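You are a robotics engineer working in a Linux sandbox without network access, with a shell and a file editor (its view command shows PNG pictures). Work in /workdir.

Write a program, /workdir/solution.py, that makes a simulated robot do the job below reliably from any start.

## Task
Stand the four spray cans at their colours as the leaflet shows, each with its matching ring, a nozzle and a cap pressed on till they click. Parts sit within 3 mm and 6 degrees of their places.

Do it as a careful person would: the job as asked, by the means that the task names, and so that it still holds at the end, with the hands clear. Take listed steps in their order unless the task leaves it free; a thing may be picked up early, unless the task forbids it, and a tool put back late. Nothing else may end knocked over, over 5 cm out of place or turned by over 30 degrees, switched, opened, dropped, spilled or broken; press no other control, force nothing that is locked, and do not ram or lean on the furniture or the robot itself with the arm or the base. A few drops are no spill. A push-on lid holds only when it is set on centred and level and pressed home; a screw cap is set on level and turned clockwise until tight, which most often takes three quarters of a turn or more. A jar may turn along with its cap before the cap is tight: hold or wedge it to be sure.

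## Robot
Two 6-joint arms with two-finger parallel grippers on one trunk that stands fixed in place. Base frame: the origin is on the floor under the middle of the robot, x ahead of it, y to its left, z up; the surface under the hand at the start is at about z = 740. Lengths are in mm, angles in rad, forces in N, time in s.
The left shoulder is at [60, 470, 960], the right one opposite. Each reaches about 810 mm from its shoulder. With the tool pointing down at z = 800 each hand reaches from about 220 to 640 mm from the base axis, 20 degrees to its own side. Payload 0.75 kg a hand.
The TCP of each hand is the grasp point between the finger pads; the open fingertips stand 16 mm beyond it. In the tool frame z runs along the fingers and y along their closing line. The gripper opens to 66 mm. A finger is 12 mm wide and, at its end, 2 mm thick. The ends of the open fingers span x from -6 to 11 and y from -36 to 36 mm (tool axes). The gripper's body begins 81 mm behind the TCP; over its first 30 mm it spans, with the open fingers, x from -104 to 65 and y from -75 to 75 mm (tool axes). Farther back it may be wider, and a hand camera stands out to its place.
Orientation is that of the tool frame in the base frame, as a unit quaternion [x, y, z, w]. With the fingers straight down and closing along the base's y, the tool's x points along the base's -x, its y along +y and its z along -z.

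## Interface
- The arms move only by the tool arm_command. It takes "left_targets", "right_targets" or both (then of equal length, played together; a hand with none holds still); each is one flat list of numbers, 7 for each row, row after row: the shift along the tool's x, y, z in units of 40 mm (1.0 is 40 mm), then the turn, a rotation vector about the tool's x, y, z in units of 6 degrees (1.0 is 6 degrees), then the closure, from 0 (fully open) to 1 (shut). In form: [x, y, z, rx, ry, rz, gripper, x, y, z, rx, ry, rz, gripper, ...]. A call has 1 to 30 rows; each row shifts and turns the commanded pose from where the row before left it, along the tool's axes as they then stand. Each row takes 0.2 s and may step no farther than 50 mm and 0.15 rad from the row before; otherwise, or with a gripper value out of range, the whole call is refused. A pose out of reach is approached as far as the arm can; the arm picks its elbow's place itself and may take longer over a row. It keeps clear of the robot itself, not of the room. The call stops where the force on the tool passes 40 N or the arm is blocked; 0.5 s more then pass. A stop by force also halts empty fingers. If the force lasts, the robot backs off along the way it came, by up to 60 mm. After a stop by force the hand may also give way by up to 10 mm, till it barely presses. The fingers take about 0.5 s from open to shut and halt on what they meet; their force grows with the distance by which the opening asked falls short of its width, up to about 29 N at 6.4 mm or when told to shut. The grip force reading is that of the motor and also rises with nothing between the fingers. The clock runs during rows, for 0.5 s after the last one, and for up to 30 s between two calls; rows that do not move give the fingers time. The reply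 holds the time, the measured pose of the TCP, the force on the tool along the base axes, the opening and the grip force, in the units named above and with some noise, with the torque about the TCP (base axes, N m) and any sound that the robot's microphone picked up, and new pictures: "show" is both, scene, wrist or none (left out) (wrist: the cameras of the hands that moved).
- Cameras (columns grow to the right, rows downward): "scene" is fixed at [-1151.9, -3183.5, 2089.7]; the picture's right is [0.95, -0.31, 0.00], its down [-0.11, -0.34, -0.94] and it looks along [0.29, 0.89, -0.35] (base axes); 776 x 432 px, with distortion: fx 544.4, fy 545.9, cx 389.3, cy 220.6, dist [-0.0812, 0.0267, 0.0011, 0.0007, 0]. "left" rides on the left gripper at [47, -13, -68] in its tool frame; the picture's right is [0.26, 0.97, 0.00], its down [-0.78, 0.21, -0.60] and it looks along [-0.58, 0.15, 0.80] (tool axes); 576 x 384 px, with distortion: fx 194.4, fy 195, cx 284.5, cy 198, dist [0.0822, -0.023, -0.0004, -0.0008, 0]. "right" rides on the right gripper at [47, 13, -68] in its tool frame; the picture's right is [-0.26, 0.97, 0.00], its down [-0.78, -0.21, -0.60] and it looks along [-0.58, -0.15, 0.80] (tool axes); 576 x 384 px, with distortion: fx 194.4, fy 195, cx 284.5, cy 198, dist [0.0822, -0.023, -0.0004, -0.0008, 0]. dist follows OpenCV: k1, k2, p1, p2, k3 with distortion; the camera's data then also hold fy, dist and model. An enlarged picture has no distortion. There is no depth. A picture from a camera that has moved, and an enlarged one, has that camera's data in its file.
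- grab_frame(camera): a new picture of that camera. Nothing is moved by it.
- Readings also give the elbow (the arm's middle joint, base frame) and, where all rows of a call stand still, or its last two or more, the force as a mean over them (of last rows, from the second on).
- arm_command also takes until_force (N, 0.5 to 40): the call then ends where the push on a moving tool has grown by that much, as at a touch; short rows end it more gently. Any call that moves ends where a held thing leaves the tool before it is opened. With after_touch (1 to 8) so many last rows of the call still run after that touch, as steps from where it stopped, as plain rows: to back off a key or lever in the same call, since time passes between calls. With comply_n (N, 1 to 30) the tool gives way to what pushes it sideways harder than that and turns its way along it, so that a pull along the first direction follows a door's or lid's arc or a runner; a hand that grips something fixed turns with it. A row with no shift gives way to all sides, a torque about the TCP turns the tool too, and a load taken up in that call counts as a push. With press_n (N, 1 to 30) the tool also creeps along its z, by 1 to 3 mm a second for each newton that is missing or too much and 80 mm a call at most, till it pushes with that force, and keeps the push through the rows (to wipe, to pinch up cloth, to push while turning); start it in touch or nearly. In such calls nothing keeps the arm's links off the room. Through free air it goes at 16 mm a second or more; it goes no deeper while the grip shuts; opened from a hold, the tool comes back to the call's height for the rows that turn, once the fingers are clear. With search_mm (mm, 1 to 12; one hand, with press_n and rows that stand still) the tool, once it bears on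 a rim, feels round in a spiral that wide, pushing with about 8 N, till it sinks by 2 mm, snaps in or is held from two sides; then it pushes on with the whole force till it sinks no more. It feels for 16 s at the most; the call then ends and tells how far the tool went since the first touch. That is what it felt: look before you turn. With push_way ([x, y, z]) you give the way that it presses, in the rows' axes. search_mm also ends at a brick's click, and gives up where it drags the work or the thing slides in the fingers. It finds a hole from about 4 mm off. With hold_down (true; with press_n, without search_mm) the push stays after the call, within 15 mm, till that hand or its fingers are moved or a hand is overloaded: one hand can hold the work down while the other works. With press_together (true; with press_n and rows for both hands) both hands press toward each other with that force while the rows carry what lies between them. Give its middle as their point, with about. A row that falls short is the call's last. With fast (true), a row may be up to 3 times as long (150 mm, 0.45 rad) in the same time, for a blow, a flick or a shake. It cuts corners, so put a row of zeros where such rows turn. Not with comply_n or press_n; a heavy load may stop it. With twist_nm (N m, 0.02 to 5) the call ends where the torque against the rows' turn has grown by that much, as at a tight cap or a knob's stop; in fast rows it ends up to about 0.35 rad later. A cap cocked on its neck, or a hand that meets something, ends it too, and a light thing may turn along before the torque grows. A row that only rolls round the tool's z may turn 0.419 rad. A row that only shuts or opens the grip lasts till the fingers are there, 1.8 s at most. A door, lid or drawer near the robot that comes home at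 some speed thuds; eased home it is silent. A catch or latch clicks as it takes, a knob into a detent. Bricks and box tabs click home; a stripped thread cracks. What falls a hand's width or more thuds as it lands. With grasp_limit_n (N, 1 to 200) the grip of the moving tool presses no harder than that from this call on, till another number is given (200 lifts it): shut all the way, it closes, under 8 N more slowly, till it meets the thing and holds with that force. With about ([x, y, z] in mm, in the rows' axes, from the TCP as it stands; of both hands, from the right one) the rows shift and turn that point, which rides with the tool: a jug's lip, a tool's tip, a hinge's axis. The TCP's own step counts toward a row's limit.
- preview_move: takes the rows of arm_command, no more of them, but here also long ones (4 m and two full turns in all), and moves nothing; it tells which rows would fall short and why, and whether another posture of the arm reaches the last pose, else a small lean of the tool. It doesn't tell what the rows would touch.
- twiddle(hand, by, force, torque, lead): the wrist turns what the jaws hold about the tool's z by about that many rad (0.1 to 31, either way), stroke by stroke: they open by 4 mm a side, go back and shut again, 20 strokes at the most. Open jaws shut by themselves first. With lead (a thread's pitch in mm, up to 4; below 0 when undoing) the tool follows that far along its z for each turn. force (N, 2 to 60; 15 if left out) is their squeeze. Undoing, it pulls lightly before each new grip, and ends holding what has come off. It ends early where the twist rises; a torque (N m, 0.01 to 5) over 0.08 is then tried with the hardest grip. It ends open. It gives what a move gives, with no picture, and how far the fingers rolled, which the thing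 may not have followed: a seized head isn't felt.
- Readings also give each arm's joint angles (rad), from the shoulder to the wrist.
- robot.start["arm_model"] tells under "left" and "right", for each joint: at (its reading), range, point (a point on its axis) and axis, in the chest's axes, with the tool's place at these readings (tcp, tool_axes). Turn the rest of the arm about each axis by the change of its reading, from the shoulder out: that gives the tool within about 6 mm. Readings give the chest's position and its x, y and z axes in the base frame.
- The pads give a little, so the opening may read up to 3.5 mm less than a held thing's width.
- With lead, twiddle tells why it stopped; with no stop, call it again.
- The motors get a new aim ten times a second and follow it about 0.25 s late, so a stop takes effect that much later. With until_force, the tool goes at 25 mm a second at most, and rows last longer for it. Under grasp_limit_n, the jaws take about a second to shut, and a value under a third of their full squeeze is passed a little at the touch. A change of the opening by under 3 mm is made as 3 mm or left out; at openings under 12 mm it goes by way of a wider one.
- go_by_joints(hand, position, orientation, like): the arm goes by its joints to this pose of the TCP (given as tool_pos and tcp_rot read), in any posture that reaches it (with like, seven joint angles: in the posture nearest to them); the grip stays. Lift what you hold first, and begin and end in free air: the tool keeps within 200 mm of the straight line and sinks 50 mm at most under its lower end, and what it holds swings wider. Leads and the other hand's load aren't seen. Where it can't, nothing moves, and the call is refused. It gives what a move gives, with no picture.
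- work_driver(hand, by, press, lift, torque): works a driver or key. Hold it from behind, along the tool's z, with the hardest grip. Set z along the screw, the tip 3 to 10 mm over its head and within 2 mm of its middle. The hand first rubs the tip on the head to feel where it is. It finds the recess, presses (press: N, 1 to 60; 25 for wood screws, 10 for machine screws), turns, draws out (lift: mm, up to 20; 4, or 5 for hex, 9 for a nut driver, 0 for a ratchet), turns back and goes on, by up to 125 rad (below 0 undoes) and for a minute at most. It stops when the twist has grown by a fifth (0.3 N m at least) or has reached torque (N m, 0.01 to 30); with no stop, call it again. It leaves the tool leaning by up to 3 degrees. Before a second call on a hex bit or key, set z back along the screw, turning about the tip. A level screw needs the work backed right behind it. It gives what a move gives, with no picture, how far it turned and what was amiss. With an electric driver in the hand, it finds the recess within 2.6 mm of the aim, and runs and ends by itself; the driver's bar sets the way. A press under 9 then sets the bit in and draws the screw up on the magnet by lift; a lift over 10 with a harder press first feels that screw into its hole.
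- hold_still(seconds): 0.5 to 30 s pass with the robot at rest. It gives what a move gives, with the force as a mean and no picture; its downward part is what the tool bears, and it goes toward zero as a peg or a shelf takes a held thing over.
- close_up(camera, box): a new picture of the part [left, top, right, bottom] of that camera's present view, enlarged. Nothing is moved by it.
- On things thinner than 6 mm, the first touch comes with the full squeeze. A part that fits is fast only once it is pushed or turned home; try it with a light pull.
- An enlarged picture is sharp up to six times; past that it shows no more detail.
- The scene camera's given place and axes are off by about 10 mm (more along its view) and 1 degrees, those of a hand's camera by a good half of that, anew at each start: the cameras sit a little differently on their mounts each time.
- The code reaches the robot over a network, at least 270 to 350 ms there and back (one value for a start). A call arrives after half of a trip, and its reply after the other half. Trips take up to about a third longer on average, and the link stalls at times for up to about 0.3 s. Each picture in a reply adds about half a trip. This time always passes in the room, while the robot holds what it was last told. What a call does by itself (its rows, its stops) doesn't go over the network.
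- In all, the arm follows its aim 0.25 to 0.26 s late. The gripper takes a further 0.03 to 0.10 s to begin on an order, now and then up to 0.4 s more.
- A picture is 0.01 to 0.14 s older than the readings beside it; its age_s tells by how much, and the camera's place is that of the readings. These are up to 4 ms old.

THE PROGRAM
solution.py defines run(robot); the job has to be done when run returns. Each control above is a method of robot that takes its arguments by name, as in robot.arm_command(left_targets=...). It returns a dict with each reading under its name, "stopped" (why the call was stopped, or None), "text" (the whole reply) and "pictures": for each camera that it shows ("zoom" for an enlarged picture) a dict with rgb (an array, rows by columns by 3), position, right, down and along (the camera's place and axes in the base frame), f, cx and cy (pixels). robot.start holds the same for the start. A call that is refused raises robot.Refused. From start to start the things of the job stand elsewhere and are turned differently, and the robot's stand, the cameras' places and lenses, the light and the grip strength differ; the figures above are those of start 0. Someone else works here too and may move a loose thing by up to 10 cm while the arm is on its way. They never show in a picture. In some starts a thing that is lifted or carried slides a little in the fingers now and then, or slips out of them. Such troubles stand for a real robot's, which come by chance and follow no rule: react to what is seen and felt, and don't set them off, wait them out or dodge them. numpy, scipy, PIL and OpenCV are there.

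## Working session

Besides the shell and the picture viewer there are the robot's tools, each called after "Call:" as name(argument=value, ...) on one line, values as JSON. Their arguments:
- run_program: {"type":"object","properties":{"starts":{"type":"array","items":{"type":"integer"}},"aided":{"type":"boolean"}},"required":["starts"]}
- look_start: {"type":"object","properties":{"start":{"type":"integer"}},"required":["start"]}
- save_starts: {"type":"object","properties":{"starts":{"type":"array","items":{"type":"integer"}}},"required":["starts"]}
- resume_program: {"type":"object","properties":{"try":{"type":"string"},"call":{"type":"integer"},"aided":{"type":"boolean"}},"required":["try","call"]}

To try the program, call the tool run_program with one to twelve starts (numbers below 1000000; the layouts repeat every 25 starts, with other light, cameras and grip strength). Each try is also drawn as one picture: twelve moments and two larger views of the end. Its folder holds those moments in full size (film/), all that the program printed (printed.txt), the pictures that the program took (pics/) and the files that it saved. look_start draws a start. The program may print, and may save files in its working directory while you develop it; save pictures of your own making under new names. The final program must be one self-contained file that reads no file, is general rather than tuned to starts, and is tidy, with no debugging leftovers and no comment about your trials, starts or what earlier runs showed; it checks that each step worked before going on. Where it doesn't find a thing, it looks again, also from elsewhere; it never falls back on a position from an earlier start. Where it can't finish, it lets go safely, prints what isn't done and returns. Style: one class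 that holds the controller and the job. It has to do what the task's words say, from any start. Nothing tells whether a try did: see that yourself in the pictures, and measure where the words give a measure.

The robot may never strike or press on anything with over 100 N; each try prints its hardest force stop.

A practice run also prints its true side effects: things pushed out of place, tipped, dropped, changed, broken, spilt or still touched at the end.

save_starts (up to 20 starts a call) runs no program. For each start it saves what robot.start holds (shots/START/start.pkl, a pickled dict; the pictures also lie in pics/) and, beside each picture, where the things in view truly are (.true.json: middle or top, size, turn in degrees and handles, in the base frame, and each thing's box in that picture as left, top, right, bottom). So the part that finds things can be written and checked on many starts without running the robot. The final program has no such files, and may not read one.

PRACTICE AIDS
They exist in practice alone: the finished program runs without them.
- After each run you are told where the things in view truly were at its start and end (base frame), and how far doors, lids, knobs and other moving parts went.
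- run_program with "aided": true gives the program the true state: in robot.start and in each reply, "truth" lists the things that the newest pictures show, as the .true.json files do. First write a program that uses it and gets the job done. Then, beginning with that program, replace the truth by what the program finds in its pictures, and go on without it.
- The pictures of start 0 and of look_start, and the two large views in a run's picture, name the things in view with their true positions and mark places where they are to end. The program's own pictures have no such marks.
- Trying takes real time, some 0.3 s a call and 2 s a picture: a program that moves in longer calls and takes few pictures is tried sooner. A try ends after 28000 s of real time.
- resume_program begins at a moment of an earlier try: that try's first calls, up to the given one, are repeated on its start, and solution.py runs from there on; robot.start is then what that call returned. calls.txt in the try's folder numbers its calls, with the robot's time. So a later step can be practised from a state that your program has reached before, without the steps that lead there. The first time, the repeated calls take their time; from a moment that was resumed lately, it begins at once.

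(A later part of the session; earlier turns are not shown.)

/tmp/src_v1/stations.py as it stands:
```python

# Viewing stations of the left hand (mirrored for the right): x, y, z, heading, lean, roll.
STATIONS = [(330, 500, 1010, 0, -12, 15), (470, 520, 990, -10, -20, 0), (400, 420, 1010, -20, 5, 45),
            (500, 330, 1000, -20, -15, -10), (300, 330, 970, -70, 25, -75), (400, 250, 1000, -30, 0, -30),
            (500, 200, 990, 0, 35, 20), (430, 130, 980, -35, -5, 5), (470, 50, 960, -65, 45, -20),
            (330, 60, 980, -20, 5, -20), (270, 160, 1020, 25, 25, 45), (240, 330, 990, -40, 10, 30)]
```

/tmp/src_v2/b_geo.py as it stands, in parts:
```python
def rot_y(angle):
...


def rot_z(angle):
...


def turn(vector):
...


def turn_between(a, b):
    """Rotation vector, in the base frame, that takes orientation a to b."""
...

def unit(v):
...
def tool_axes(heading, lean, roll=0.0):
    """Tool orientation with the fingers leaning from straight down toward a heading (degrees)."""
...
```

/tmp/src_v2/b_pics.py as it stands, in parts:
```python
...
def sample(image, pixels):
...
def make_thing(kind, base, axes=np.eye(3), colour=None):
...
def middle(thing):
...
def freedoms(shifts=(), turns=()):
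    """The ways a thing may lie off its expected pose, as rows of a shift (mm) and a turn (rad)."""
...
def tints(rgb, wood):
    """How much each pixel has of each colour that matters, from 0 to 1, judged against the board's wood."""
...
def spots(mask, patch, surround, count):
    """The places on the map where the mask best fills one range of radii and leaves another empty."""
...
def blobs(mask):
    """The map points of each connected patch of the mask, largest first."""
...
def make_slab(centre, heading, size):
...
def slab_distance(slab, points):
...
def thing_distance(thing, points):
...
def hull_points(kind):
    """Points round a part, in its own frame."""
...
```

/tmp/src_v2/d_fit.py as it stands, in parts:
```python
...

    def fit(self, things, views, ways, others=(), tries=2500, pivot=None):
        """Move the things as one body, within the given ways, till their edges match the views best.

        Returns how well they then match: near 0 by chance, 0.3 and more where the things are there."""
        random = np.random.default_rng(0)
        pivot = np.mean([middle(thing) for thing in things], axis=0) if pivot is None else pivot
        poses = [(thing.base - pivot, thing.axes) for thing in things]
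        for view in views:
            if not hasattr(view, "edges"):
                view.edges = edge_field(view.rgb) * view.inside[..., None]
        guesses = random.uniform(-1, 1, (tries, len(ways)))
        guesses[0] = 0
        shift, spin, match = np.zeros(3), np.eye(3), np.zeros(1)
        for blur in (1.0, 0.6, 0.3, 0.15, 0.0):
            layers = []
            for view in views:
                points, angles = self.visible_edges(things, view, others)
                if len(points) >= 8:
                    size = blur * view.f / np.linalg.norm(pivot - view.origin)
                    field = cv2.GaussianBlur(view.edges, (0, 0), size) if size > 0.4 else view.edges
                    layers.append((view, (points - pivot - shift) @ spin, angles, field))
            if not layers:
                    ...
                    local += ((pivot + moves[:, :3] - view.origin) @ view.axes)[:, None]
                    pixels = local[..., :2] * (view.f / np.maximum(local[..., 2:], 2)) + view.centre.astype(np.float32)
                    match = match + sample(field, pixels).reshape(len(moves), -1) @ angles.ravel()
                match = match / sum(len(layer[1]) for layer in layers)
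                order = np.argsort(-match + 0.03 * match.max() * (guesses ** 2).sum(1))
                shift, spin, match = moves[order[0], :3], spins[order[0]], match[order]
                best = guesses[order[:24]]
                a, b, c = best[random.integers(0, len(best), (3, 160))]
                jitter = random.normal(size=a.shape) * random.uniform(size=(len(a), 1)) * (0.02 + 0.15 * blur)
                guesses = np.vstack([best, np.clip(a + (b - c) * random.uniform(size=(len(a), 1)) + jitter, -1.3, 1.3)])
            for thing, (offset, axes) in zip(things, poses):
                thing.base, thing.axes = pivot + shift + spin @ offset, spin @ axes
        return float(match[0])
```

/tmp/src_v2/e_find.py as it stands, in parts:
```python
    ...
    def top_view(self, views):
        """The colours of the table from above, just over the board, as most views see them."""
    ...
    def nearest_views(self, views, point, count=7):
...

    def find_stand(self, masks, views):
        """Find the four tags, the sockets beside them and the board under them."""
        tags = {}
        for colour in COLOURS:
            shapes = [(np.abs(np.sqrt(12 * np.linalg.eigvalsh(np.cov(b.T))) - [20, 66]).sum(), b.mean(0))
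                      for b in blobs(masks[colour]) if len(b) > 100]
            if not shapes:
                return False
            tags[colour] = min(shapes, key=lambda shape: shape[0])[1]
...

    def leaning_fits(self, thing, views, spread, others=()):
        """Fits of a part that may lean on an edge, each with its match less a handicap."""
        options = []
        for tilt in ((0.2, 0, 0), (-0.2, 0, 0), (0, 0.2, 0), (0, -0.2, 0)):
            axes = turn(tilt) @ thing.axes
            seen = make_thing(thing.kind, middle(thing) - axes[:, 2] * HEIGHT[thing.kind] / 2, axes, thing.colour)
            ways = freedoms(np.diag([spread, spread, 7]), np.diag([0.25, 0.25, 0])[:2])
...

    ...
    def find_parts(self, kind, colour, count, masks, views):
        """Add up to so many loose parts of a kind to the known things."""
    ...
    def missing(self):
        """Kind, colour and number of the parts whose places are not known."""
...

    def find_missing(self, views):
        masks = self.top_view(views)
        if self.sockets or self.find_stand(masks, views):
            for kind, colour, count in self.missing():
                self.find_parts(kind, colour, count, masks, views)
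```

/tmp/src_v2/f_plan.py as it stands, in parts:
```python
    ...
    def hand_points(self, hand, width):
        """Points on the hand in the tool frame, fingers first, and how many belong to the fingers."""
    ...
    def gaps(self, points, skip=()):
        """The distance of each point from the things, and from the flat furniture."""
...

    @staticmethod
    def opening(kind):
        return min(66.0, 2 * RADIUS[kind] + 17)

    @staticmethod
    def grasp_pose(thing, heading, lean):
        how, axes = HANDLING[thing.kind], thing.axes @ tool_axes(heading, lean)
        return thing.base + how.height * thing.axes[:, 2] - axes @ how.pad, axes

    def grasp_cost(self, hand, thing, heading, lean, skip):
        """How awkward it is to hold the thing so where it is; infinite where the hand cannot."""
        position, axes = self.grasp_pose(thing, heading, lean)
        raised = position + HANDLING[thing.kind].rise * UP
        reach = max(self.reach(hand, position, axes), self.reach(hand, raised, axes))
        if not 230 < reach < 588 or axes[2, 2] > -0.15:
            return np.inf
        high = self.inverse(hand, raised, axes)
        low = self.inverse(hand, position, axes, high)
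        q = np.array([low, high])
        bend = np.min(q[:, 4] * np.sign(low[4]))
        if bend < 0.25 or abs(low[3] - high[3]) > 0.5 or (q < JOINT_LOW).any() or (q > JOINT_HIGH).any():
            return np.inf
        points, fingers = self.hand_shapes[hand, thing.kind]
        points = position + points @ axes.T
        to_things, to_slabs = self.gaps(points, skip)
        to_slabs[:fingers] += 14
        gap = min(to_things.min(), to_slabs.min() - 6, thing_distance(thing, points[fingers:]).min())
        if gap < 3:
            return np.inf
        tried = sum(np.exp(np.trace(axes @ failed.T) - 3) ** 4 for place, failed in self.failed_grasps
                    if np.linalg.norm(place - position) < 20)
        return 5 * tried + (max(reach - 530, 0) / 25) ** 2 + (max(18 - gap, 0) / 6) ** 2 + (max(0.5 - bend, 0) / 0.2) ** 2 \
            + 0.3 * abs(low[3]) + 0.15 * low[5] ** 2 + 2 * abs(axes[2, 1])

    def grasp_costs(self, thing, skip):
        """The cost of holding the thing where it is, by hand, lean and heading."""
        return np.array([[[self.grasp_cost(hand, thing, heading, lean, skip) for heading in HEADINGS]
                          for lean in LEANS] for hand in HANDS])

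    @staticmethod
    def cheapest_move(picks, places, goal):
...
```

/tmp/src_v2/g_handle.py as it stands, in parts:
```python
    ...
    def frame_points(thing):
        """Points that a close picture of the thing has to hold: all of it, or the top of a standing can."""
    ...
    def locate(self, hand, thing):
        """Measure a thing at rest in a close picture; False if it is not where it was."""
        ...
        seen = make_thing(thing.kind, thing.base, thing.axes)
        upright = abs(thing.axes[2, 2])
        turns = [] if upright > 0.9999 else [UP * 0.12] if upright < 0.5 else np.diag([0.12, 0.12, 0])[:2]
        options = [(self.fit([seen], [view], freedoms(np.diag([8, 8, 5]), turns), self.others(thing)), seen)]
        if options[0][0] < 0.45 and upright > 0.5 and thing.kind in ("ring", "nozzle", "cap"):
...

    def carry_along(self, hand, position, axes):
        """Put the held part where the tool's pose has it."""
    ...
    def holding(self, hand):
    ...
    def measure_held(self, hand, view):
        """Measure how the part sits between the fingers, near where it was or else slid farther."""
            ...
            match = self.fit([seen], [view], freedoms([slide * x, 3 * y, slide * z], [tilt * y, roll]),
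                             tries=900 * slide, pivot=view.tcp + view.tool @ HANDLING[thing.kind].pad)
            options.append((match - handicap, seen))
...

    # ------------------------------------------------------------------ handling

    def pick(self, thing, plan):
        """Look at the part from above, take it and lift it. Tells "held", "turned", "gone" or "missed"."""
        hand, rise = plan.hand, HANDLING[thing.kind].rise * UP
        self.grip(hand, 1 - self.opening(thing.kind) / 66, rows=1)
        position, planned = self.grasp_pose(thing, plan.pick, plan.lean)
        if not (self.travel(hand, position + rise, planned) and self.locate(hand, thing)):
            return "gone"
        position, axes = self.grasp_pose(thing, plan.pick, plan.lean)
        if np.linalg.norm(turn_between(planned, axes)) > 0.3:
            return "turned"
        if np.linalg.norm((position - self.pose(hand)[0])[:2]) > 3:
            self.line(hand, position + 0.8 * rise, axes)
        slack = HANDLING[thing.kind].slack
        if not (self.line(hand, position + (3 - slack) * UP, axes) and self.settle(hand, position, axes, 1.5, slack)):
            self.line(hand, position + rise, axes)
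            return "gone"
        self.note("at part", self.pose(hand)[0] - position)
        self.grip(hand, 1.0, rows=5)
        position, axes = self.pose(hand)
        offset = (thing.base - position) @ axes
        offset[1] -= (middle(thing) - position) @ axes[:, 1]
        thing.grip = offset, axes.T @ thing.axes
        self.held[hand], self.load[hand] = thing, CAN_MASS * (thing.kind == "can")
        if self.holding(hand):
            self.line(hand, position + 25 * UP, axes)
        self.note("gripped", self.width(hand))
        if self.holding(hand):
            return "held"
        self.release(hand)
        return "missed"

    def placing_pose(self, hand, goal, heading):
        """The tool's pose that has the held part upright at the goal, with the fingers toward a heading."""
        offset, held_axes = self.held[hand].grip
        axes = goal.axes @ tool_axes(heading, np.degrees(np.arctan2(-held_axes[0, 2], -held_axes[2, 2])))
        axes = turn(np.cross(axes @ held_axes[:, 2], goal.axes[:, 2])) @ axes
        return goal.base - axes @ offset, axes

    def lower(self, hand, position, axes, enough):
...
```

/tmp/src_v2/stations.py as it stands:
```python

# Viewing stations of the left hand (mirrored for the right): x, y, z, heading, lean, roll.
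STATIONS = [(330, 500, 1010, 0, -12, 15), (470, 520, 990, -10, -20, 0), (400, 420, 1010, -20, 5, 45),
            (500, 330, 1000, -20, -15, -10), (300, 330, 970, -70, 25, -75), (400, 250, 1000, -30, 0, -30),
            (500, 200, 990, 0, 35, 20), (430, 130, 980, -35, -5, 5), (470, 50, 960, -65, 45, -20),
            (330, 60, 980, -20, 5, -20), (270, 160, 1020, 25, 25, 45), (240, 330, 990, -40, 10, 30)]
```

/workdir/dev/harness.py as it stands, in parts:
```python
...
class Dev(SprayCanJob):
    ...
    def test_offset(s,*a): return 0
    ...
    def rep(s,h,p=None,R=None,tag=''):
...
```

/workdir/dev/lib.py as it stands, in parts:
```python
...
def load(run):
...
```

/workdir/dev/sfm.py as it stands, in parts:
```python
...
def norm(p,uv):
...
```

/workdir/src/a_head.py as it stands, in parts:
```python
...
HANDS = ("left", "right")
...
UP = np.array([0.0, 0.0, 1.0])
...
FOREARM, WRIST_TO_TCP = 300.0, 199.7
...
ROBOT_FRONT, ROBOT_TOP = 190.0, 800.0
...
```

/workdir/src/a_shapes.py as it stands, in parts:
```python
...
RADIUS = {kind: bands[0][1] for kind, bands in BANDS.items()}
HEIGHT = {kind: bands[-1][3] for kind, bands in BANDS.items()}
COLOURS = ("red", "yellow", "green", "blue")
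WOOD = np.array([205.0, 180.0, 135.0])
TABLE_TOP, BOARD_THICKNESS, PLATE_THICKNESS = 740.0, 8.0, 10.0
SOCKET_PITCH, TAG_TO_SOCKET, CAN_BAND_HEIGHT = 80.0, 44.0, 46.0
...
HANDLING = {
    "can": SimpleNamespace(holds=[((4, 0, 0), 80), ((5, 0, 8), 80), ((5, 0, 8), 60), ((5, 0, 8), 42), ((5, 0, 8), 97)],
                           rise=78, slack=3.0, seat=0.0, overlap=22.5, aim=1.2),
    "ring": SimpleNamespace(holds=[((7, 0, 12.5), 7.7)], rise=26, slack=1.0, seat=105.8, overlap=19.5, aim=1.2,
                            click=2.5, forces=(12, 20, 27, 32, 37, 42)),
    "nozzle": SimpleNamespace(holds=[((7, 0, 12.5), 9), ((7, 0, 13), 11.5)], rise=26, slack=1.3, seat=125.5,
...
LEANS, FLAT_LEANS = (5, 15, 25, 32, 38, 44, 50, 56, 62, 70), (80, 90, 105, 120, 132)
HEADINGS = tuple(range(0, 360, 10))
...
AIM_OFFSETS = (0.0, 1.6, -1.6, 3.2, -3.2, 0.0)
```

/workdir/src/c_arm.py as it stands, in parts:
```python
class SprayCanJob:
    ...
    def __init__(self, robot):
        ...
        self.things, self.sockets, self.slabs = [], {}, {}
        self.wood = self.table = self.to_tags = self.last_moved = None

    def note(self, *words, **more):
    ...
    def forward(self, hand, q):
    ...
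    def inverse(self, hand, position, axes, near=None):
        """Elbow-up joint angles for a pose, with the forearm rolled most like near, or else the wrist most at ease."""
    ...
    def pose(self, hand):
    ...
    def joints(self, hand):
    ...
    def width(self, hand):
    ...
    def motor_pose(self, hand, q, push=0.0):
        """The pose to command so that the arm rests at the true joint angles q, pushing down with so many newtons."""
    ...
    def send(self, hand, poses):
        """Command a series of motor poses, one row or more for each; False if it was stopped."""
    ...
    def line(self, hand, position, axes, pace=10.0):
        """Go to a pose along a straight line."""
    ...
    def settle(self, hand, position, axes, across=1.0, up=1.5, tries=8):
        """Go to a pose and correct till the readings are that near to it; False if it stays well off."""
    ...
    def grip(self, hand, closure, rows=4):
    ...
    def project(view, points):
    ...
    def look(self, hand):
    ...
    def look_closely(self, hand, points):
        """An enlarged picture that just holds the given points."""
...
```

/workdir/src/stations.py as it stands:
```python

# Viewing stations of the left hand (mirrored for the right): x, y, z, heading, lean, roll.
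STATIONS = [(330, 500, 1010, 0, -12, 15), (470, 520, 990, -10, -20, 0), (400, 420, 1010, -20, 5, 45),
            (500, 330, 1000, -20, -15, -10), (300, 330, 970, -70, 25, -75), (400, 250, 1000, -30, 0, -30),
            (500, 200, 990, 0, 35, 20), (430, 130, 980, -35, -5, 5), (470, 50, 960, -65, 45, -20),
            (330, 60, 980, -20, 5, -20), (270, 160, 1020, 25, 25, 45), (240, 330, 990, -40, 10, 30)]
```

```bash
cd /workdir && python3 - <<'EOF'
P='src/f_plan.py'
s=open(P).read()
a=s.index('    @staticmethod\n    def grasp_pose')
s=s[:a]+'''    @staticmethod
    def grasps(kind, unusual):
        """The usual ways to hold a kind of part, or all ways, each with what speaks against it."""
        holds, leans = (HANDLING[kind].holds, LEANS + FLAT_LEANS) if unusual else (HANDLING[kind].holds[:1], LEANS)
        return [SimpleNamespace(pad=np.array(pad), height=height, lean=lean, cost=2 * (i > 0) + min(lean / 40, 2) ** 2)
                for i, (pad, height) in enumerate(holds) for lean in leans]

    @staticmethod
    def grasp_pose(thing, grasp, heading):
        axes = thing.axes @ tool_axes(heading, grasp.lean)
        return thing.base + grasp.height * thing.axes[:, 2] - axes @ grasp.pad, axes

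    def grasp_cost(self, hand, thing, grasp, heading, skip):
        """How awkward it is to hold the thing so where it is; infinite where the hand cannot."""
        position, axes = self.grasp_pose(thing, grasp, heading)
        raised = position + HANDLING[thing.kind].rise * UP
        reach = max(self.reach(hand, position, axes), self.reach(hand, raised, axes))
        if not 230 < reach < 588 or axes[2, 2] > -0.15 or abs(axes[2, 1]) > 0.6:
            return np.inf
        high = self.inverse(hand, raised, axes)
        low = self.inverse(hand, position, axes, high)
        bend, strain = min(abs(low[4]), high[4] * np.sign(low[4])), max(self.strain(low), self.strain(high))
        if bend < 0.25 or abs(low[3] - high[3]) > 0.5 or strain > 100:
            return np.inf
        points, fingers = self.hand_shapes[hand, thing.kind]
        points = position + points @ axes.T
        to_things, to_slabs = self.gaps(points, skip)
        to_slabs[:fingers] += 10
        gap = min(to_things.min(), to_slabs.min() - 6, thing_distance(thing, points[fingers:]).min())
        if gap < 2.5:
            return np.inf
        tried = sum(np.exp(np.trace(axes @ failed.T) - 3) ** 4 for place, failed in self.failed_grasps
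                    if np.linalg.norm(place - position) < 20)
        return (strain + 5 * tried + 2 * abs(axes[2, 1]) + (max(reach - 530, 0) / 25) ** 2
                + (max(18 - gap, 0) / 6) ** 2 + (max(0.5 - bend, 0) / 0.2) ** 2)

    def grasp_costs(self, thing, grasps, skip):
        """The cost of holding the thing where it is, by hand, grasp and heading."""
        return np.array([[[self.grasp_cost(hand, thing, grasp, heading, skip) for heading in HEADINGS]
                          for grasp in grasps] for hand in HANDS])

    @staticmethod
    def cheapest_move(grasps, picks, places, goal):
        """The best hand, grasp and headings for one move; a nozzle's outlet ties its two headings together."""
        costs = picks[..., :, None] + places[..., None, :] + np.array([g.cost for g in grasps])[:, None, None]
        if goal.kind == "nozzle":
            costs = np.where(np.eye(len(HEADINGS), dtype=bool), costs, np.inf)
        hand, grasp, pick, place = np.unravel_index(costs.argmin(), costs.shape)
        return SimpleNamespace(cost=costs.min(), hand=HANDS[hand], grasp=grasps[grasp], pick=HEADINGS[pick],
                               place=HEADINGS[place], goal=goal)

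    def stops(self, thing, axes, count):
        """Roomy places on the board, in reach of both hands, for the part standing or lying with those axes."""
        board, radius = self.slabs["board"], RADIUS[thing.kind]
        spine = np.outer(np.linspace(-0.5, 0.5, 5), axes[:, 2] * [1, 1, 0]) * HEIGHT[thing.kind]
        places = []
        for x in range(260, 520, 20):
            for y in range(-200, 201, 20):
                feet = spine + [x, y, self.table + BOARD_THICKNESS]
                room = min(self.gaps(feet + 5 * UP, [thing])[0].min(), slab_distance(self.slabs["plate"], feet).min())
                on_board = (np.abs((feet - board.centre) @ board.axes) < board.half - radius - 8)[:, :2].all()
                if on_board and room > radius + 12:
                    far = max(np.linalg.norm(feet[2] - self.shoulder[hand]) for hand in HANDS)
                    places.append((far / 50 + (max(radius + 45 - room, 0) / 12) ** 2, feet[0]))
        chosen = []
        for _, point in sorted(places, key=lambda place: place[0]):
            if len(chosen) < count and all(np.linalg.norm(point - other) > 35 for other in chosen):
                chosen.append(point)
        return [make_thing(thing.kind, point + UP * radius * (1 - axes[2, 2]), axes) for point in chosen]

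    def plan(self, thing, goal, unusual):
        """The next move of a part: right to its goal, or to a stop from where that is easier."""
        grasps = self.grasps(thing.kind, unusual)
        picks, places = self.grasp_costs(thing, grasps, [thing]), self.grasp_costs(goal, grasps, [thing])
        moves = [self.cheapest_move(grasps, picks, places, goal)]
        if moves[0].cost > 8 and np.isfinite(picks).any() and np.isfinite(places).any():
            stops = self.stops(thing, goal.axes, 8)
            if unusual and thing.kind in ("can", "nozzle"):
                tip = rot_y(np.pi / 2 * (thing.kind == "can"))
                stops += [stop for heading in np.radians(range(30, 360, 60))
                          for stop in self.stops(thing, goal.axes @ rot_z(heading) @ tip, 2)]
            for stop in stops:
                there = self.grasp_costs(stop, grasps, [thing])
                first = self.cheapest_move(grasps, picks, there, stop)
                second = self.cheapest_move(grasps, there, places, goal)
                first.cost = 4 + max(first.cost, second.cost) + 0.2 * first.cost
                moves.append(first)
        move = min(moves, key=lambda move: move.cost)
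        move.thing = thing
        return move

    def choose_move(self, things, goal):
        """The first good move that takes one of the things toward the goal, or else the best; None if there is none."""
        moves = []
        for unusual in (False, True):
            for thing in things:
                moves.append(self.plan(thing, goal, unusual))
                if moves[-1].cost < 22:
                    return moves[-1]
        return min((move for move in moves if np.isfinite(move.cost)), key=lambda move: move.cost, default=None)

    def within_reach(self, hand, position, axes):
        """The position, drawn in toward the shoulder if the arm would be all but straight there."""
        inward = unit((self.shoulder[hand] - position + axes[:, 2] * WRIST_TO_TCP) * [1, 1, 0])
        return position + inward * max(self.reach(hand, position, axes) - 580, 0)

    def way_clear(self, hand, start, end):
        """Whether the hand and what it holds keep off everything while the joints turn evenly from start to end."""
        points, held = self.hand_points(hand, max(self.width(hand), 66 * (1 - self.closure[hand])))[0], self.held[hand]
        if held:
            points = np.vstack([points, held.grip[0] + hull_points(held.kind) @ held.grip[1].T])
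        poses = [self.forward(hand, q) for q in np.linspace(start, end, int(np.abs(end - start).max() / 0.05) + 2)]
        swept = np.array([position + points @ axes.T for position, axes in poses])
        loose_cans = not all(self.stack(colour) for colour in COLOURS)
        far = np.linalg.norm((poses[0][0] - poses[-1][0])[:2]) > 40
        if loose_cans and far and not held and swept[..., 2].min() < self.table + HEIGHT["can"] + 24:
            return False
        return min(gap.min() for gap in self.gaps(swept, [held])) > 18

    def travel(self, hand, position, axes):
        """Go to a pose: straight up till the way is clear, across and straight down; False if that fails."""
        ends = [self.pose(hand), (position, axes)]
        up, down = [self.joints(hand)], [self.inverse(hand, position, axes)]
        for height in np.arange(min(ends[0][0][2], position[2]), 1080, 15):
            for column, (end, facing) in zip((up, down), ends):
                if height > end[2] + 3:
                    above = self.within_reach(hand, np.r_[end[:2], height], facing)
                    column.append(self.inverse(hand, above, facing, column[-1]))
            if not self.slabs or self.way_clear(hand, up[-1], down[-1]):
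                break
        legs = [(self.follow, up[1:]), (self.swing, down[-1]), (self.follow, down[-2::-1])]
        return all(go(hand, way) and (not self.held[hand] or self.holding(hand)) for go, way in legs if len(way))
'''
open(P,'w').write(s)

G='src/g_handle.py'
s=open(G).read()
s=s.replace('''        upright = abs(thing.axes[2, 2])
        turns = [] if upright > 0.9999 else [UP * 0.12] if upright < 0.5 else np.diag([0.12, 0.12, 0])[:2]
''','''        upright = thing.axes[2, 2]
        turns = [] if upright > 0.9999 else 0.12 * thing.axes.T[:2]
''')
s=s.replace("tries=900 * slide, pivot=view.tcp + view.tool @ HANDLING[thing.kind].pad)","tries=900 * slide, pivot=view.tcp + view.tool @ thing.pad)")
a=s.index('    # ------------------------------------------------------------------ handling')
s=s[:a]+'''    # ------------------------------------------------------------------ handling

    def pick(self, move):
        """Look at the part from above, take it and lift it. Tells "held", "turned", "gone" or "missed"."""
        hand, thing, how = move.hand, move.thing, HANDLING[move.thing.kind]
        self.grip(hand, 1 - self.opening(thing.kind) / 66, rows=1)
        position, planned = self.grasp_pose(thing, move.grasp, move.pick)
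        if not (self.travel(hand, position + how.rise * UP, planned) and self.locate(hand, thing)):
            return "gone"
        position, axes = self.grasp_pose(thing, move.grasp, move.pick)
        if np.linalg.norm(turn_between(planned, axes)) > 0.3:
            return "turned"
        if np.linalg.norm((position - self.pose(hand)[0])[:2]) > 3:
            self.line(hand, position + 0.8 * how.rise * UP, axes)
        if not (self.line(hand, position + (3 - how.slack) * UP, axes)
                and self.settle(hand, position, axes, 1.5, how.slack)):
            self.line(hand, position + how.rise * UP, axes)
            return "missed"
        self.note("at part", self.pose(hand)[0] - position)
        self.grip(hand, 1.0, rows=5)
        position, axes = self.pose(hand)
        offset = (thing.base - position) @ axes
        offset[1] -= (middle(thing) - position) @ axes[:, 1]
        thing.grip, thing.pad = (offset, axes.T @ thing.axes), move.grasp.pad
        self.held[hand] = thing
        self.note("gripped", self.width(hand))
        if not self.holding(hand):
            self.release(hand)
            return "missed"
        self.line(hand, position + 25 * UP, axes)
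        return "held"

    def placing_pose(self, hand, goal, heading):
        """The tool's pose that has the held part at the goal, with the fingers toward a heading."""
        offset, held_axes = self.held[hand].grip
        axes = goal.axes @ tool_axes(heading, np.degrees(np.arctan2(-held_axes[0, 2], -held_axes[2, 2])))
        axes = turn(np.cross(axes @ held_axes[:, 2], goal.axes[:, 2])) @ axes
        return goal.base - axes @ offset, axes

    def lower(self, hand, position, axes, enough):
        """Lower the hand step by step till it is that little above a pose, or bears; tells how far above it is."""
        above, stalls = self.pose(hand)[0][2] - position[2], 0
        while above > enough and stalls < 2:
            moved_on = self.line(hand, position + max(above - 7, -3.0) * UP, axes)
            before, above = above, self.pose(hand)[0][2] - position[2]
            stalls = 2 if not moved_on else stalls + 1 if before - above < 0.7 else 0
            self.rep(hand, position, axes, "  lower")
        return above

    def press(self, hand, axes, forces):
        """Push straight down, harder step by step, till there is a click or the hand sinks too far.

        The arm is a spring: it is aimed at where the same force as a weight would take it."""
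        clicks, anchor = self.clicks, self.pose(hand)[0]
        aim = anchor.copy()
        for force in forces:
            aim[2] = self.pose(hand)[0][2] - 1
            q = self.inverse(hand, aim, axes, self.joints(hand))
            moved_on = self.send(hand, [self.motor_pose(hand, q, force)] * 3)
            self.rep(hand, anchor, axes, "  press %d" % force)
            if self.clicks > clicks or not moved_on or anchor[2] - self.pose(hand)[0][2] > 9:
                break
            aim += np.clip(0.7 * (anchor - self.pose(hand)[0]), -3, 3)

    def release(self, hand):
        """Stop pushing, open the fingers and draw them up and away."""
        self.carry_along(hand, *self.pose(hand))
        thing, self.held[hand] = self.held[hand], None
        self.send(hand, [self.motor_pose(hand, self.joints(hand))] * 2)
        self.grip(hand, 1 - self.opening(thing.kind) / 66, rows=4)
        position, axes = self.pose(hand)
        self.line(hand, position + HANDLING[thing.kind].rise * UP, axes)

    def set_down(self, hand):
        """Lower whatever is still between the fingers on to what lies under it, and let go."""
        position, axes = self.pose(hand)
        if self.width(hand) > 5:
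            self.lower(hand, np.r_[position[:2], self.table + 18], axes, 0.0)
        self.release(hand)

    def stack(self, colour):
        """The can of a colour and the parts that are on it."""
        return [t for kind in HANDLING for t in self.things if t.kind == kind and t.done == colour]

    def take_aim(self, hand, goal, stack):
        """Measure the held part and the can under it from the same place; False if either is not seen."""
        thing = self.held[hand]
        self.carry_along(hand, *self.pose(hand))
        view = self.look(hand) if thing.kind == "can" else self.look_closely(hand, self.frame_points(thing))
        if not self.measure_held(hand, view):
            return False
        if stack:
            view = self.look_closely(hand, np.vstack([self.frame_points(t) for t in stack]))
            seen = [make_thing(t.kind, t.base, t.axes) for t in stack]
            match = self.fit(seen, [view], freedoms(np.diag([6, 6, 4])), seen + [thing])
            shift = seen[0].base - stack[0].base
            self.note("target", match, shift, view=view, things=seen + [thing])
            if match < 0.3:
                return False
            for t in stack + [goal]:
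                t.base = t.base + shift
        return True

    def hover(self, hand, goal, heading, height):
        """Bring the held part so high over the goal; False if it does not arrive there in a firm hold."""
        position, axes = self.placing_pose(hand, goal, heading)
        for _ in range(3):
            if not self.holding(hand):
                break
            if np.linalg.norm((position - self.pose(hand)[0])[:2]) < 20:
                return self.line(hand, position + height * UP, axes) and self.holding(hand)
            self.travel(hand, position + (height + 7) * UP, axes)
        return False

    def put(self, hand, goal, heading):
        """Set the held part down at a free place; False, with the hand still shut, if that fails."""
        thing = self.held[hand]
        if not self.hover(hand, goal, heading, 14):
            return False
        self.take_aim(hand, goal, [])
        position, axes = self.placing_pose(hand, goal, heading)
        self.settle(hand, position + 6 * UP, axes, 3.0, 3.0)
        self.lower(hand, position, axes, -0.5)
        if not self.holding(hand):
            return False
        self.release(hand)
        self.rest_at(thing, goal)
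        return True

    def insert(self, hand, goal, heading, stack):
        """Put the held can into its socket, or press the held part on a can; True once it is home.

        A part that goes over the can but does not click is left there; otherwise the hand stays shut."""
        thing, clicks = self.held[hand], self.clicks
        how = HANDLING[thing.kind]
        for offset in AIM_OFFSETS:
            if not (self.hover(hand, goal, heading, how.overlap + 13) and self.take_aim(hand, goal, stack)):
                return False
            position, axes = self.placing_pose(hand, goal, heading)
            position += offset * unit(axes @ (thing.pad - self.mount[hand][0]) * [1, 1, 0]) + self.test_offset(stack)
            self.settle(hand, position + (how.overlap + 5) * UP, axes, how.aim, 3.0)
            self.rep(hand, position, axes, "hover")
            enough = how.click if stack else -0.5
            down = self.holding(hand) and self.lower(hand, position, axes, enough) < enough + (3 if stack else 8)
            if down and stack and self.clicks == clicks:
                self.press(hand, axes, how.forces)
            if self.clicks > clicks or down and thing.kind != "nozzle":
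                self.release(hand)
                if stack and self.clicks == clicks:
                    return False
                self.rest_at(thing, goal)
                return True
        return False

    @staticmethod
    def rest_at(thing, goal):
        """Note that a part now rests at the goal; a nozzle's outlet points where it was seen to."""
        x, y, _ = thing.axes[:, 0] @ goal.axes
        thing.base, thing.axes = goal.base, goal.axes @ rot_z(np.arctan2(y, x) * (thing.kind == "nozzle"))
'''
open(G,'w').write(s)
EOF
```

```text
(no output)
```

```bash
cd /workdir && python3 - <<'EOF'
E='src/e_find.py'
s=open(E).read()
a=s.index('    def find_stand('); b=s.index('    def leaning_fits(')
s=s[:a]+'''    def stand_guesses(self, masks):
        """Where the sockets may be, each time with the way to their tags: where they were, or beside the tags."""
        guesses = [({c: socket.base for c, socket in self.sockets.items()}, self.to_tags)] if self.sockets else []
        tags = {}
        for colour in COLOURS:
            shapes = [(np.abs(np.sqrt(12 * np.linalg.eigvalsh(np.cov(b.T))) - [20, 66]).sum(), b.mean(0))
                      for b in blobs(masks[colour]) if len(b) > 100]
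            if not shapes:
                return guesses
            tags[colour] = np.r_[min(shapes, key=lambda shape: shape[0])[1], self.table + PLATE_TOP]
        centre = np.mean(list(tags.values()), axis=0)
        along = np.linalg.svd(list(tags.values()) - centre)[2][0]
        order = sorted(COLOURS, key=lambda colour: tags[colour] @ along)
        for to_tags in (np.cross(UP, along), np.cross(along, UP)):
            first = centre - TAG_TO_SOCKET * to_tags - 1.5 * SOCKET_PITCH * along
            guesses.append(({colour: first + i * SOCKET_PITCH * along for i, colour in enumerate(order)}, to_tags))
        return guesses

    def find_stand(self, masks, views):
        """Fit the row of sockets with what stands in them; False if it is not seen."""
        options = []
        for bases, to_tags in self.stand_guesses(masks):
            sockets = [make_thing("socket", base, colour=colour) for colour, base in bases.items()]
            body = sockets + [make_thing(thing.kind, socket.base + HANDLING[thing.kind].seat * UP)
                              for socket in sockets for thing in self.stack(socket.colour)]
            showing = self.nearest_views(views, np.mean(list(bases.values()), axis=0), 10)
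            options.append((self.fit(body, showing, freedoms(np.diag([7, 7, 7]), [UP * 0.04]), body), sockets, to_tags))
        match, sockets, to_tags = max(options, key=lambda option: option[0], default=(0, None, None))
        self.note("stand", [round(o[0], 2) for o in options])
        if match < 0.2:
            return False
        self.sockets = {socket.colour: socket for socket in sockets}
        for socket in sockets:
            socket.axes = np.eye(3)
            for thing in self.stack(socket.colour):
                thing.base = socket.base + HANDLING[thing.kind].seat * UP
        across = unit(np.cross(UP, sockets[-1].base - sockets[0].base))
        self.to_tags = across * np.sign(across @ to_tags)
        centre = np.mean([socket.base for socket in sockets], axis=0) + 12 * self.to_tags - 10 * UP
        self.slabs["plate"] = make_slab(centre, np.arctan2(across[1], across[0]), [96, 330, 20])
        return True

    def find_furniture(self, masks):
        """Find the board under the stand, and with it the table and the room that the leaflet takes up."""
        self.table = self.sockets[COLOURS[0]].base[2] - PLATE_TOP
        corners = cv2.boxPoints(cv2.minAreaRect(blobs(masks["wood"])[0].astype(np.float32)))
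        sides = np.diff(corners[:3], axis=0)
        self.slabs["board"] = make_slab(np.r_[corners.mean(0), self.table], np.arctan2(*sides[0, ::-1]),
                                        np.r_[np.linalg.norm(sides, axis=1), 2 * BOARD_THICKNESS])
        self.slabs["table"] = make_slab([500, 0, self.table - 100], 0, [2000, 2000, 200])
        self.slabs["leaflet"] = make_slab([corners[:, 0].max() + 130, corners[:, 1].mean(), 870], 0, [200, 500, 270])
        self.slabs["robot"] = make_slab([ROBOT_FRONT - 200, 0, ROBOT_TOP - 200], 0, [400, 2000, 400])

'''+s[b:]
a=s.index('    def find_missing(')
s=s[:a]+'''    def find_missing(self, views):
        """Find the stand and then the parts whose places are not known."""
        masks = self.top_view(views)
        if self.find_stand(masks, views) and "board" not in self.slabs:
            self.find_furniture(masks)
        for kind, colour, count in self.missing() if self.sockets else ():
            self.find_parts(kind, colour, count, masks, views)
'''
open(E,'w').write(s)
S='src/a_shapes.py'
s=open(S).read()
s=s.replace("TABLE_TOP, BOARD_THICKNESS, PLATE_THICKNESS = 740.0, 8.0, 10.0","TABLE_TOP, BOARD_THICKNESS, PLATE_TOP = 740.0, 8.0, 18.0")
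open(S,'w').write(s)
C='src/c_arm.py'
s=open(C).read()
s=s.replace("self.wood = self.table = self.to_tags = self.last_moved = None","self.table = TABLE_TOP\n        self.wood = self.to_tags = self.last_moved = None")
open(C,'w').write(s)
EOF
cat > dev/t20.py <<'EOF'
from lib import *
import sys
j,V,d=load('014_start14')
j.find_missing(V[:24]); print(j.missing(), j.slabs['board'].centre, j.slabs['board'].half, j.slabs['leaflet'].centre)
for v in V[24:70]: print(v.n,v.call,v.hand[0],v.f.__round__(),v.origin.round(),[t['centre'] for t in v.truth if 'blue spray' in t['name'] or 'yellow spray' in t['name']])
EOF
cd dev && python3 t20.py
```

```text
[] [528.18  55.43 740.09] [395.31 175.07   8.  ] [837.76  55.43 870.  ]
24 54 l 577 [540.  57. 862.] [[613.0, 410.0, 813.0], [477.0, 543.0, 766.0]]
25 59 l 570 [522. 342. 927.] [[613.0, 410.0, 813.0], [477.0, 543.0, 766.0]]
26 71 l 194 [538.  57. 891.] [[613.0, 410.0, 813.0], [477.0, 543.0, 766.0]]
27 84 l 493 [541.  57. 929.] [[613.0, 410.0, 813.0], [477.0, 543.0, 766.0]]
28 89 l 392 [486. 558. 927.] [[613.0, 410.0, 813.0], [477.0, 543.0, 766.0]]
29 98 l 194 [333. -97. 842.] [[613.0, 410.0, 813.0], [394.0, -139.0, 827.0]]
30 109 r 481 [ 558. -132.  842.] [[613.0, 410.0, 813.0], [397.0, -140.0, 813.0]]
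31 114 r 612 [ 321. -159.  911.] [[613.0, 410.0, 813.0], [397.0, -140.0, 813.0]]
32 125 r 639 [ 462. -102. 1011.] [[613.0, 410.0, 813.0], [434.0, 78.0, 774.0]]
33 128 l 194 [ 393.  153. 1053.] [[613.0, 410.0, 813.0], [434.0, 78.0, 774.0]]
34 130 l 194 [419. 104. 967.] [[613.0, 410.0, 813.0], [434.0, 78.0, 774.0]]
35 133 r 194 [ 417. -212. 1021.] [[613.0, 410.0, 813.0], [434.0, 78.0, 774.0]]
36 135 r 194 [ 390. -156. 1058.] [[613.0, 410.0, 813.0], [434.0, 78.0, 774.0]]
37 137 r 194 [ 413. -110.  964.] [[613.0, 410.0, 813.0], [434.0, 78.0, 774.0]]
38 139 r 194 [ 274.  -54. 1031.] [[613.0, 410.0, 813.0], [434.0, 78.0, 774.0]]
39 143 l 651 [540. 136. 869.] [[613.0, 410.0, 813.0], [434.0, 78.0, 774.0]]
40 148 l 514 [551. 376. 933.] [[613.0, 410.0, 813.0], [434.0, 78.0, 774.0]]
41 158 l 796 [ 552.  205. 1036.] [[659.0, 155.0, 782.0], [434.0, 78.0, 774.0]]
42 160 l 194 [ 468.  325. 1078.] [[659.0, 155.0, 782.0], [434.0, 78.0, 774.0]]
43 162 l 194 [ 358.  241. 1058.] [[659.0, 155.0, 782.0], [434.0, 78.0, 774.0]]
44 164 l 194 [ 427.  209. 1024.] [[659.0, 155.0, 782.0], [434.0, 78.0, 774.0]]
45 166 l 194 [ 394.  152. 1052.] [[659.0, 155.0, 782.0], [434.0, 78.0, 774.0]]
46 168 l 194 [419. 105. 967.] [[659.0, 155.0, 782.0], [434.0, 78.0, 774.0]]
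47 171 r 194 [ 411. -114.  982.] [[659.0, 155.0, 782.0], [434.0, 78.0, 774.0]]
48 174 l 194 [ 296.  503. 1082.] [[659.0, 155.0, 782.0], [434.0, 78.0, 774.0]]
49 176 l 194 [ 445.  517. 1069.] [[659.0, 155.0, 782.0], [434.0, 78.0, 774.0]]
50 178 l 194 [ 371.  460. 1066.] [[659.0, 155.0, 782.0], [434.0, 78.0, 774.0]]
51 180 l 194 [ 468.  326. 1078.] [[659.0, 155.0, 782.0], [434.0, 78.0, 774.0]]
52 182 l 194 [ 249.  343. 1024.] [[659.0, 155.0, 782.0], [434.0, 78.0, 774.0]]
53 184 l 194 [ 353.  245. 1066.] [[659.0, 155.0, 782.0], [434.0, 78.0, 774.0]]
54 186 l 194 [ 427.  209. 1024.] [[659.0, 155.0, 782.0], [434.0, 78.0, 774.0]]
55 188 l 194 [ 394.  152. 1052.] [[659.0, 155.0, 782.0], [434.0, 78.0, 774.0]]
56 190 l 194 [419. 105. 967.] [[659.0, 155.0, 782.0], [434.0, 78.0, 774.0]]
57 192 l 194 [ 280.   54. 1030.] [[659.0, 155.0, 782.0], [434.0, 78.0, 774.0]]
58 194 l 194 [ 205.  156. 1057.] [[659.0, 155.0, 782.0], [434.0, 78.0, 774.0]]
59 196 l 194 [ 211.  375. 1045.] [[659.0, 155.0, 782.0], [434.0, 78.0, 774.0]]
60 199 r 194 [ 291. -503. 1088.] [[659.0, 155.0, 782.0], [434.0, 78.0, 774.0]]
61 201 r 194 [ 441. -516. 1076.] [[659.0, 155.0, 782.0], [434.0, 78.0, 774.0]]
62 203 r 194 [ 368. -465. 1069.] [[659.0, 155.0, 782.0], [434.0, 78.0, 774.0]]
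63 205 r 194 [ 464. -326. 1084.] [[659.0, 155.0, 782.0], [434.0, 78.0, 774.0]]
64 207 r 194 [ 241. -342. 1027.] [[659.0, 155.0, 782.0], [434.0, 78.0, 774.0]]
65 209 r 194 [ 346. -243. 1071.] [[659.0, 155.0, 782.0], [434.0, 78.0, 774.0]]
66 211 r 194 [ 419. -210. 1025.] [[659.0, 155.0, 782.0], [434.0, 78.0, 774.0]]
67 213 r 194 [ 389. -155. 1059.] [[659.0, 155.0, 782.0], [434.0, 78.0, 774.0]]
68 215 r 194 [ 413. -109.  964.] [[659.0, 155.0, 782.0], [434.0, 78.0, 774.0]]
69 217 r 194 [ 274.  -53. 1031.] [[659.0, 155.0, 782.0], [434.0, 78.0, 774.0]]
```

```bash
cd /workdir/dev && cat > t21.py <<'EOF'
from lib import *
import sys,time
def band(j,colour,place,views,th):
    grid=np.mgrid[-44:45:4,-44:45:4,16:100:4].reshape(3,-1).T+np.r_[place,j.table]
    votes=sum(C.tints(C.sample(v.rgb,j.project(v,grid)),j.wood)[colour] for v in views)
    return grid[votes>th*votes.max()].mean(0)
for run in ['014_start14','014_start6','014_start3','014_start5','013_start2','013_start7']:
    j,V,d=load(run); j.find_missing(V[:24]); masks=j.top_view(V[:24])
    for t in j.things:
        if t.kind=='can':
            c=t.base+46*t.axes[:,2]; vs=j.nearest_views(V[:24],c,10)
            print(run,t.colour,round(t.axes[2,2]),[band(j,t.colour,c[:2]+[8,-6],vs,th)-c for th in (.6,.75,.9)])
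    if run=='014_start14':
        W=V[48:72]; masks=j.top_view(W)
        for col in ('yellow','blue'):
          for p in C.spots(masks[col],(0,18),(45,55),4):
            vs=j.nearest_views(W,np.r_[p,760],10); print(col,p,len(vs),band(j,col,p,vs,.75))
        cv2.imwrite('/tmp/m.png',np.hstack([cv2.resize(v.rgb[...,::-1],None,fx=1,fy=1) for v in (W[8],W[6])]))
EOF
python3 t21.py
```

```text
014_start14 red 1 [array([ -4.62,   1.64, -18.39]), array([-11.14,   1.04, -21.17]), array([-14.79,   0.22, -21.09])]
014_start14 yellow 1 [array([ -5.54,  -1.88, -13.17]), array([ -8.04,  -1.16, -14.35]), array([-17.28,   2.58, -11.33])]
014_start14 green 1 [array([ -6.33,  -3.43, -13.16]), array([ -7.22,  -2.89, -14.35]), array([-20.  ,  -6.  ,   1.93])]
014_start14 blue 0 [array([-6.12,  2.02, 13.78]), array([-8.41,  0.61, 13.21]), array([-12.54,  -7.75,  16.9 ])]
yellow [704. 178.] 10 [679.8  181.9  784.29]
yellow [558. 102.] 10 [549.55  93.79 765.15]
yellow [732. 162.] 10 [696.89 177.46 782.8 ]
yellow [470. 180.] 10 [480.87 180.48 758.82]
blue [436.  40.] 10 [425.68  61.56 790.97]
blue [562. -62.] 10 [552.49 -61.61 765.83]
blue [414.  64.] 10 [419.09  67.07 788.12]
blue [488. 138.] 10 [496.13 133.37 757.93]
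014_start6 red 1 [array([ -6.14,   8.25, -18.71]), array([-11.03,   2.42, -26.93]), array([-15.74,   4.16, -26.88])]
014_start6 yellow 0 [array([-2.19,  1.99, 16.68]), array([-4.04, -0.52, 16.7 ]), array([-4.97, -2.45, 19.36])]
014_start6 green 1 [array([ -4.97,   0.15, -16.96]), array([ -5.62,   1.5 , -18.13]), array([-16.17,  -3.39, -19.38])]
014_start6 blue 1 [array([ -4.23,  -4.32, -16.3 ]), array([ -3.98,  -5.41, -23.25]), array([ -9.2 ,  14.  , -37.87])]
014_start3 red 1 [array([ -4.7 ,   3.58, -15.04]), array([ -8.28,   6.7 , -18.01]), array([-15.43,   5.47, -18.9 ])]
014_start3 yellow 0 [array([-8.69,  0.36, 14.05]), array([-13.09,   6.63,  15.94]), array([-10.81,  12.22,  12.39])]
014_start3 green 1 [array([-5.78,  0.25, -9.09]), array([-7.75,  0.07, -9.36]), array([-10.35,  -0.84, -10.01])]
014_start3 blue 1 [array([ -9.9 ,  -3.38, -13.91]), array([-20.5 ,   3.28,  -8.31]), array([-22.96,   6.7 ,  -9.43])]
014_start5 red 1 [array([-5.81, -3.27, -9.89]), array([-10.16,  -0.73, -12.03]), array([-14.85,   5.93, -15.69])]
014_start5 yellow 1 [array([ -7.61,  -0.74, -13.69]), array([-10.35,   0.95, -13.3 ]), array([-19.79,   0.87,  -8.88])]
014_start5 green 1 [array([ -1.97,  -3.72, -11.79]), array([ -2.33,  -4.5 , -13.72]), array([ -4.93,  -9.1 , -15.88])]
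014_start5 blue 1 [array([ -3.19,   1.08, -19.98]), array([ -3.91,   2.7 , -23.07]), array([ -7.83,  -3.83, -25.53])]
013_start2 red 1 [array([ -6.22,   1.89, -16.4 ]), array([ -7.01,   3.65, -19.15]), array([-14.35,   0.27, -22.65])]
013_start2 yellow 0 [array([-8.42,  0.74, 15.16]), array([-10.44,   2.12,  13.99]), array([-14.98,  -5.93,  18.32])]
013_start2 green 1 [array([ -5.79,  -1.47, -12.78]), array([ -8.03,  -1.21, -14.69]), array([-22.63,  -4.09,  -8.3 ])]
013_start2 blue 0 [array([-0.68,  2.65, 17.36]), array([-2.52,  3.45, 18.21]), array([-4.88,  1.07, 23.66])]
013_start7 red 1 [array([ -6.38,   0.65, -13.61]), array([-12.16,   2.83, -15.27]), array([-17.08,  -2.6 , -15.78])]
013_start7 yellow 1 [array([-17.92,  -4.42,  -4.35]), array([-21.19,  -4.76,  -2.39]), array([-24.  ,  -7.  ,   4.99])]
013_start7 green 1 [array([ -8.93,  -4.13, -11.59]), array([ -9.58,  -3.56, -12.64]), array([-19.47, -13.42,   0.59])]
013_start7 blue 1 [array([ -8.  ,  -3.18, -13.95]), array([-10.41,  -3.61, -14.62]), array([-12.6 ,  -0.95, -21.13])]
```

View /tmp/m.png

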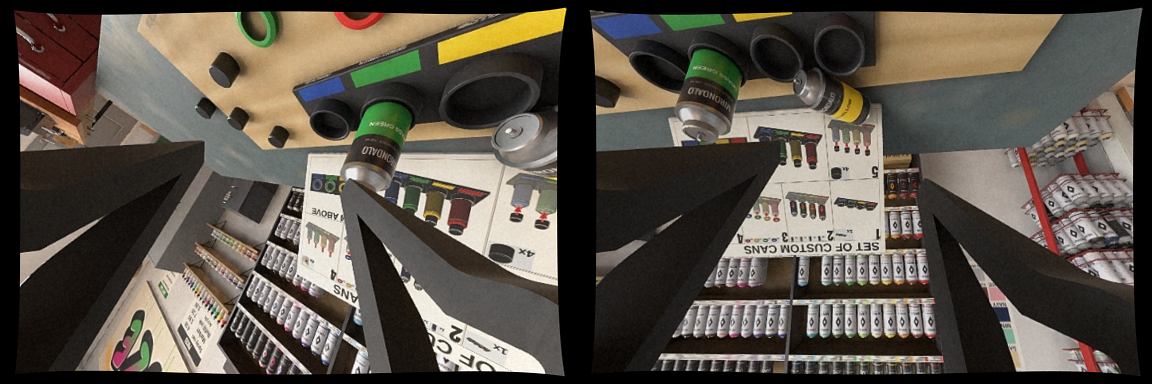

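```bash
cd /workdir && python3 - <<'EOF'
def sub(path, old, new):
    s=open(path).read(); assert s.count(old)==1,(path,old,s.count(old)); open(path,'w').write(s.replace(old,new))
D='src/d_fit.py'
sub(D,"tries=2500, pivot=None):","tries=2500, pivot=None, coarse=False):")
sub(D,"for blur in (1.0, 0.6, 0.3, 0.15, 0.0):","for blur in (3.0, 1.8) * coarse + (1.0, 0.6, 0.3, 0.15, 0.0):")
sub(D,"(0.02 + 0.15 * blur)","(0.02 + 0.15 * min(blur, 1))")
EOF
cd dev && cat > t22.py <<'EOF'
from lib import *
import sys,time
j,V,d=load('014_start14'); j.find_missing(V[:24]); W=V[48:72]; masks=j.top_view(W)
for col in ('yellow','blue'):
  for p in C.spots(masks[col],(0,18),(45,55),3):
    vs=j.nearest_views(W,np.r_[p,760],7); t0=time.time(); res=[]
    pivot=np.r_[p,j.table+45]
    for h in np.radians(range(0,360,30)):
        axes=C.rot_z(h)@C.rot_y(1.45); t=C.make_thing('can',pivot-46*axes[:,2],axes,col)
        m=j.fit([t],vs,C.freedoms(np.diag([28,28,20]),[.3*C.UP,.4*axes[:,1]]),tries=6000,pivot=pivot,coarse=True)
        res.append((m,C.middle(t),t.axes[:,2]))
    res.sort(key=lambda r:-r[0]); print(col,p,round(time.time()-t0,1),[(round(r[0],2),r[1].round(),r[2]) for r in res[:3]])
EOF
python3 t22.py
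```

```text
yellow [704. 178.] 12.2 [(0.42, array([661., 154., 783.]), array([-0.76, -0.59,  0.27])), (0.42, array([661., 154., 783.]), array([-0.76, -0.6 ,  0.26])), (0.31, array([690., 177., 772.]), array([ 0.76,  0.6 , -0.27]))]
yellow [558. 102.] 10.6 [(0.21, array([587., 143., 773.]), array([ 0.07,  0.99, -0.08])), (0.2, array([607., 105., 797.]), array([ 0.68,  0.73, -0.12])), (0.19, array([594., 114., 803.]), array([ 0.9 ,  0.37, -0.21]))]
yellow [732. 162.] 11.0 [(0.21, array([692., 178., 772.]), array([-0.77, -0.58,  0.25])), (0.18, array([765., 189., 796.]), array([ 0.26,  0.96, -0.11])), (0.18, array([765., 189., 796.]), array([ 0.26,  0.96, -0.1 ]))]
blue [436.  40.] 10.7 [(0.37, array([437.,  76., 773.]), array([0.47, 0.88, 0.01])), (0.23, array([440.,  76., 772.]), array([0.38, 0.92, 0.06])), (0.21, array([418.,  42., 775.]), array([-0.49, -0.87,  0.02]))]
blue [562. -62.] 12.2 [(0.21, array([596., -46., 769.]), array([ 0.26, -0.93, -0.26])), (0.19, array([579., -55., 780.]), array([ 0.83, -0.41, -0.39])), (0.19, array([576., -52., 783.]), array([ 0.85, -0.37, -0.38]))]
blue [414.  64.] 11.1 [(0.39, array([438.,  76., 773.]), array([0.47, 0.88, 0.01])), (0.24, array([442.,  76., 770.]), array([0.38, 0.92, 0.08])), (0.21, array([456.,  27., 755.]), array([ 0.89, -0.37, -0.27]))]
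```

```bash
cd /workdir && cat runs/01[34]_*/log.txt | grep -E "^\[(4|5)[0-9] t[0-9]+\] found\?" | sed -E 's/\[ *[-0-9. ]+\] ([0-9.]+) .*/\1/' | awk '{k=$4; v=$NF; a[k]=a[k]" "v} END{for(k in a) print k, a[k]}' | while read k r; do echo $k $(echo $r | tr ' ' '\n' | sort -n | head -14); done
```

```text
can 0.23 0.3 0.32 0.32 0.33 0.38 0.38 0.4 0.4 0.41 0.41 0.42 0.42 0.43
cap 0.52 0.55 0.56 0.6 0.62 0.64 0.65 0.66 0.67 0.7 0.74 0.74 0.74 0.74
ring 0.39 0.49 0.52 0.53 0.54 0.54 0.54 0.55 0.55 0.55 0.55 0.56 0.56 0.56
nozzle 0.43 0.5 0.53 0.57 0.57 0.58 0.58 0.58 0.6 0.6 0.6 0.61 0.62 0.63
```

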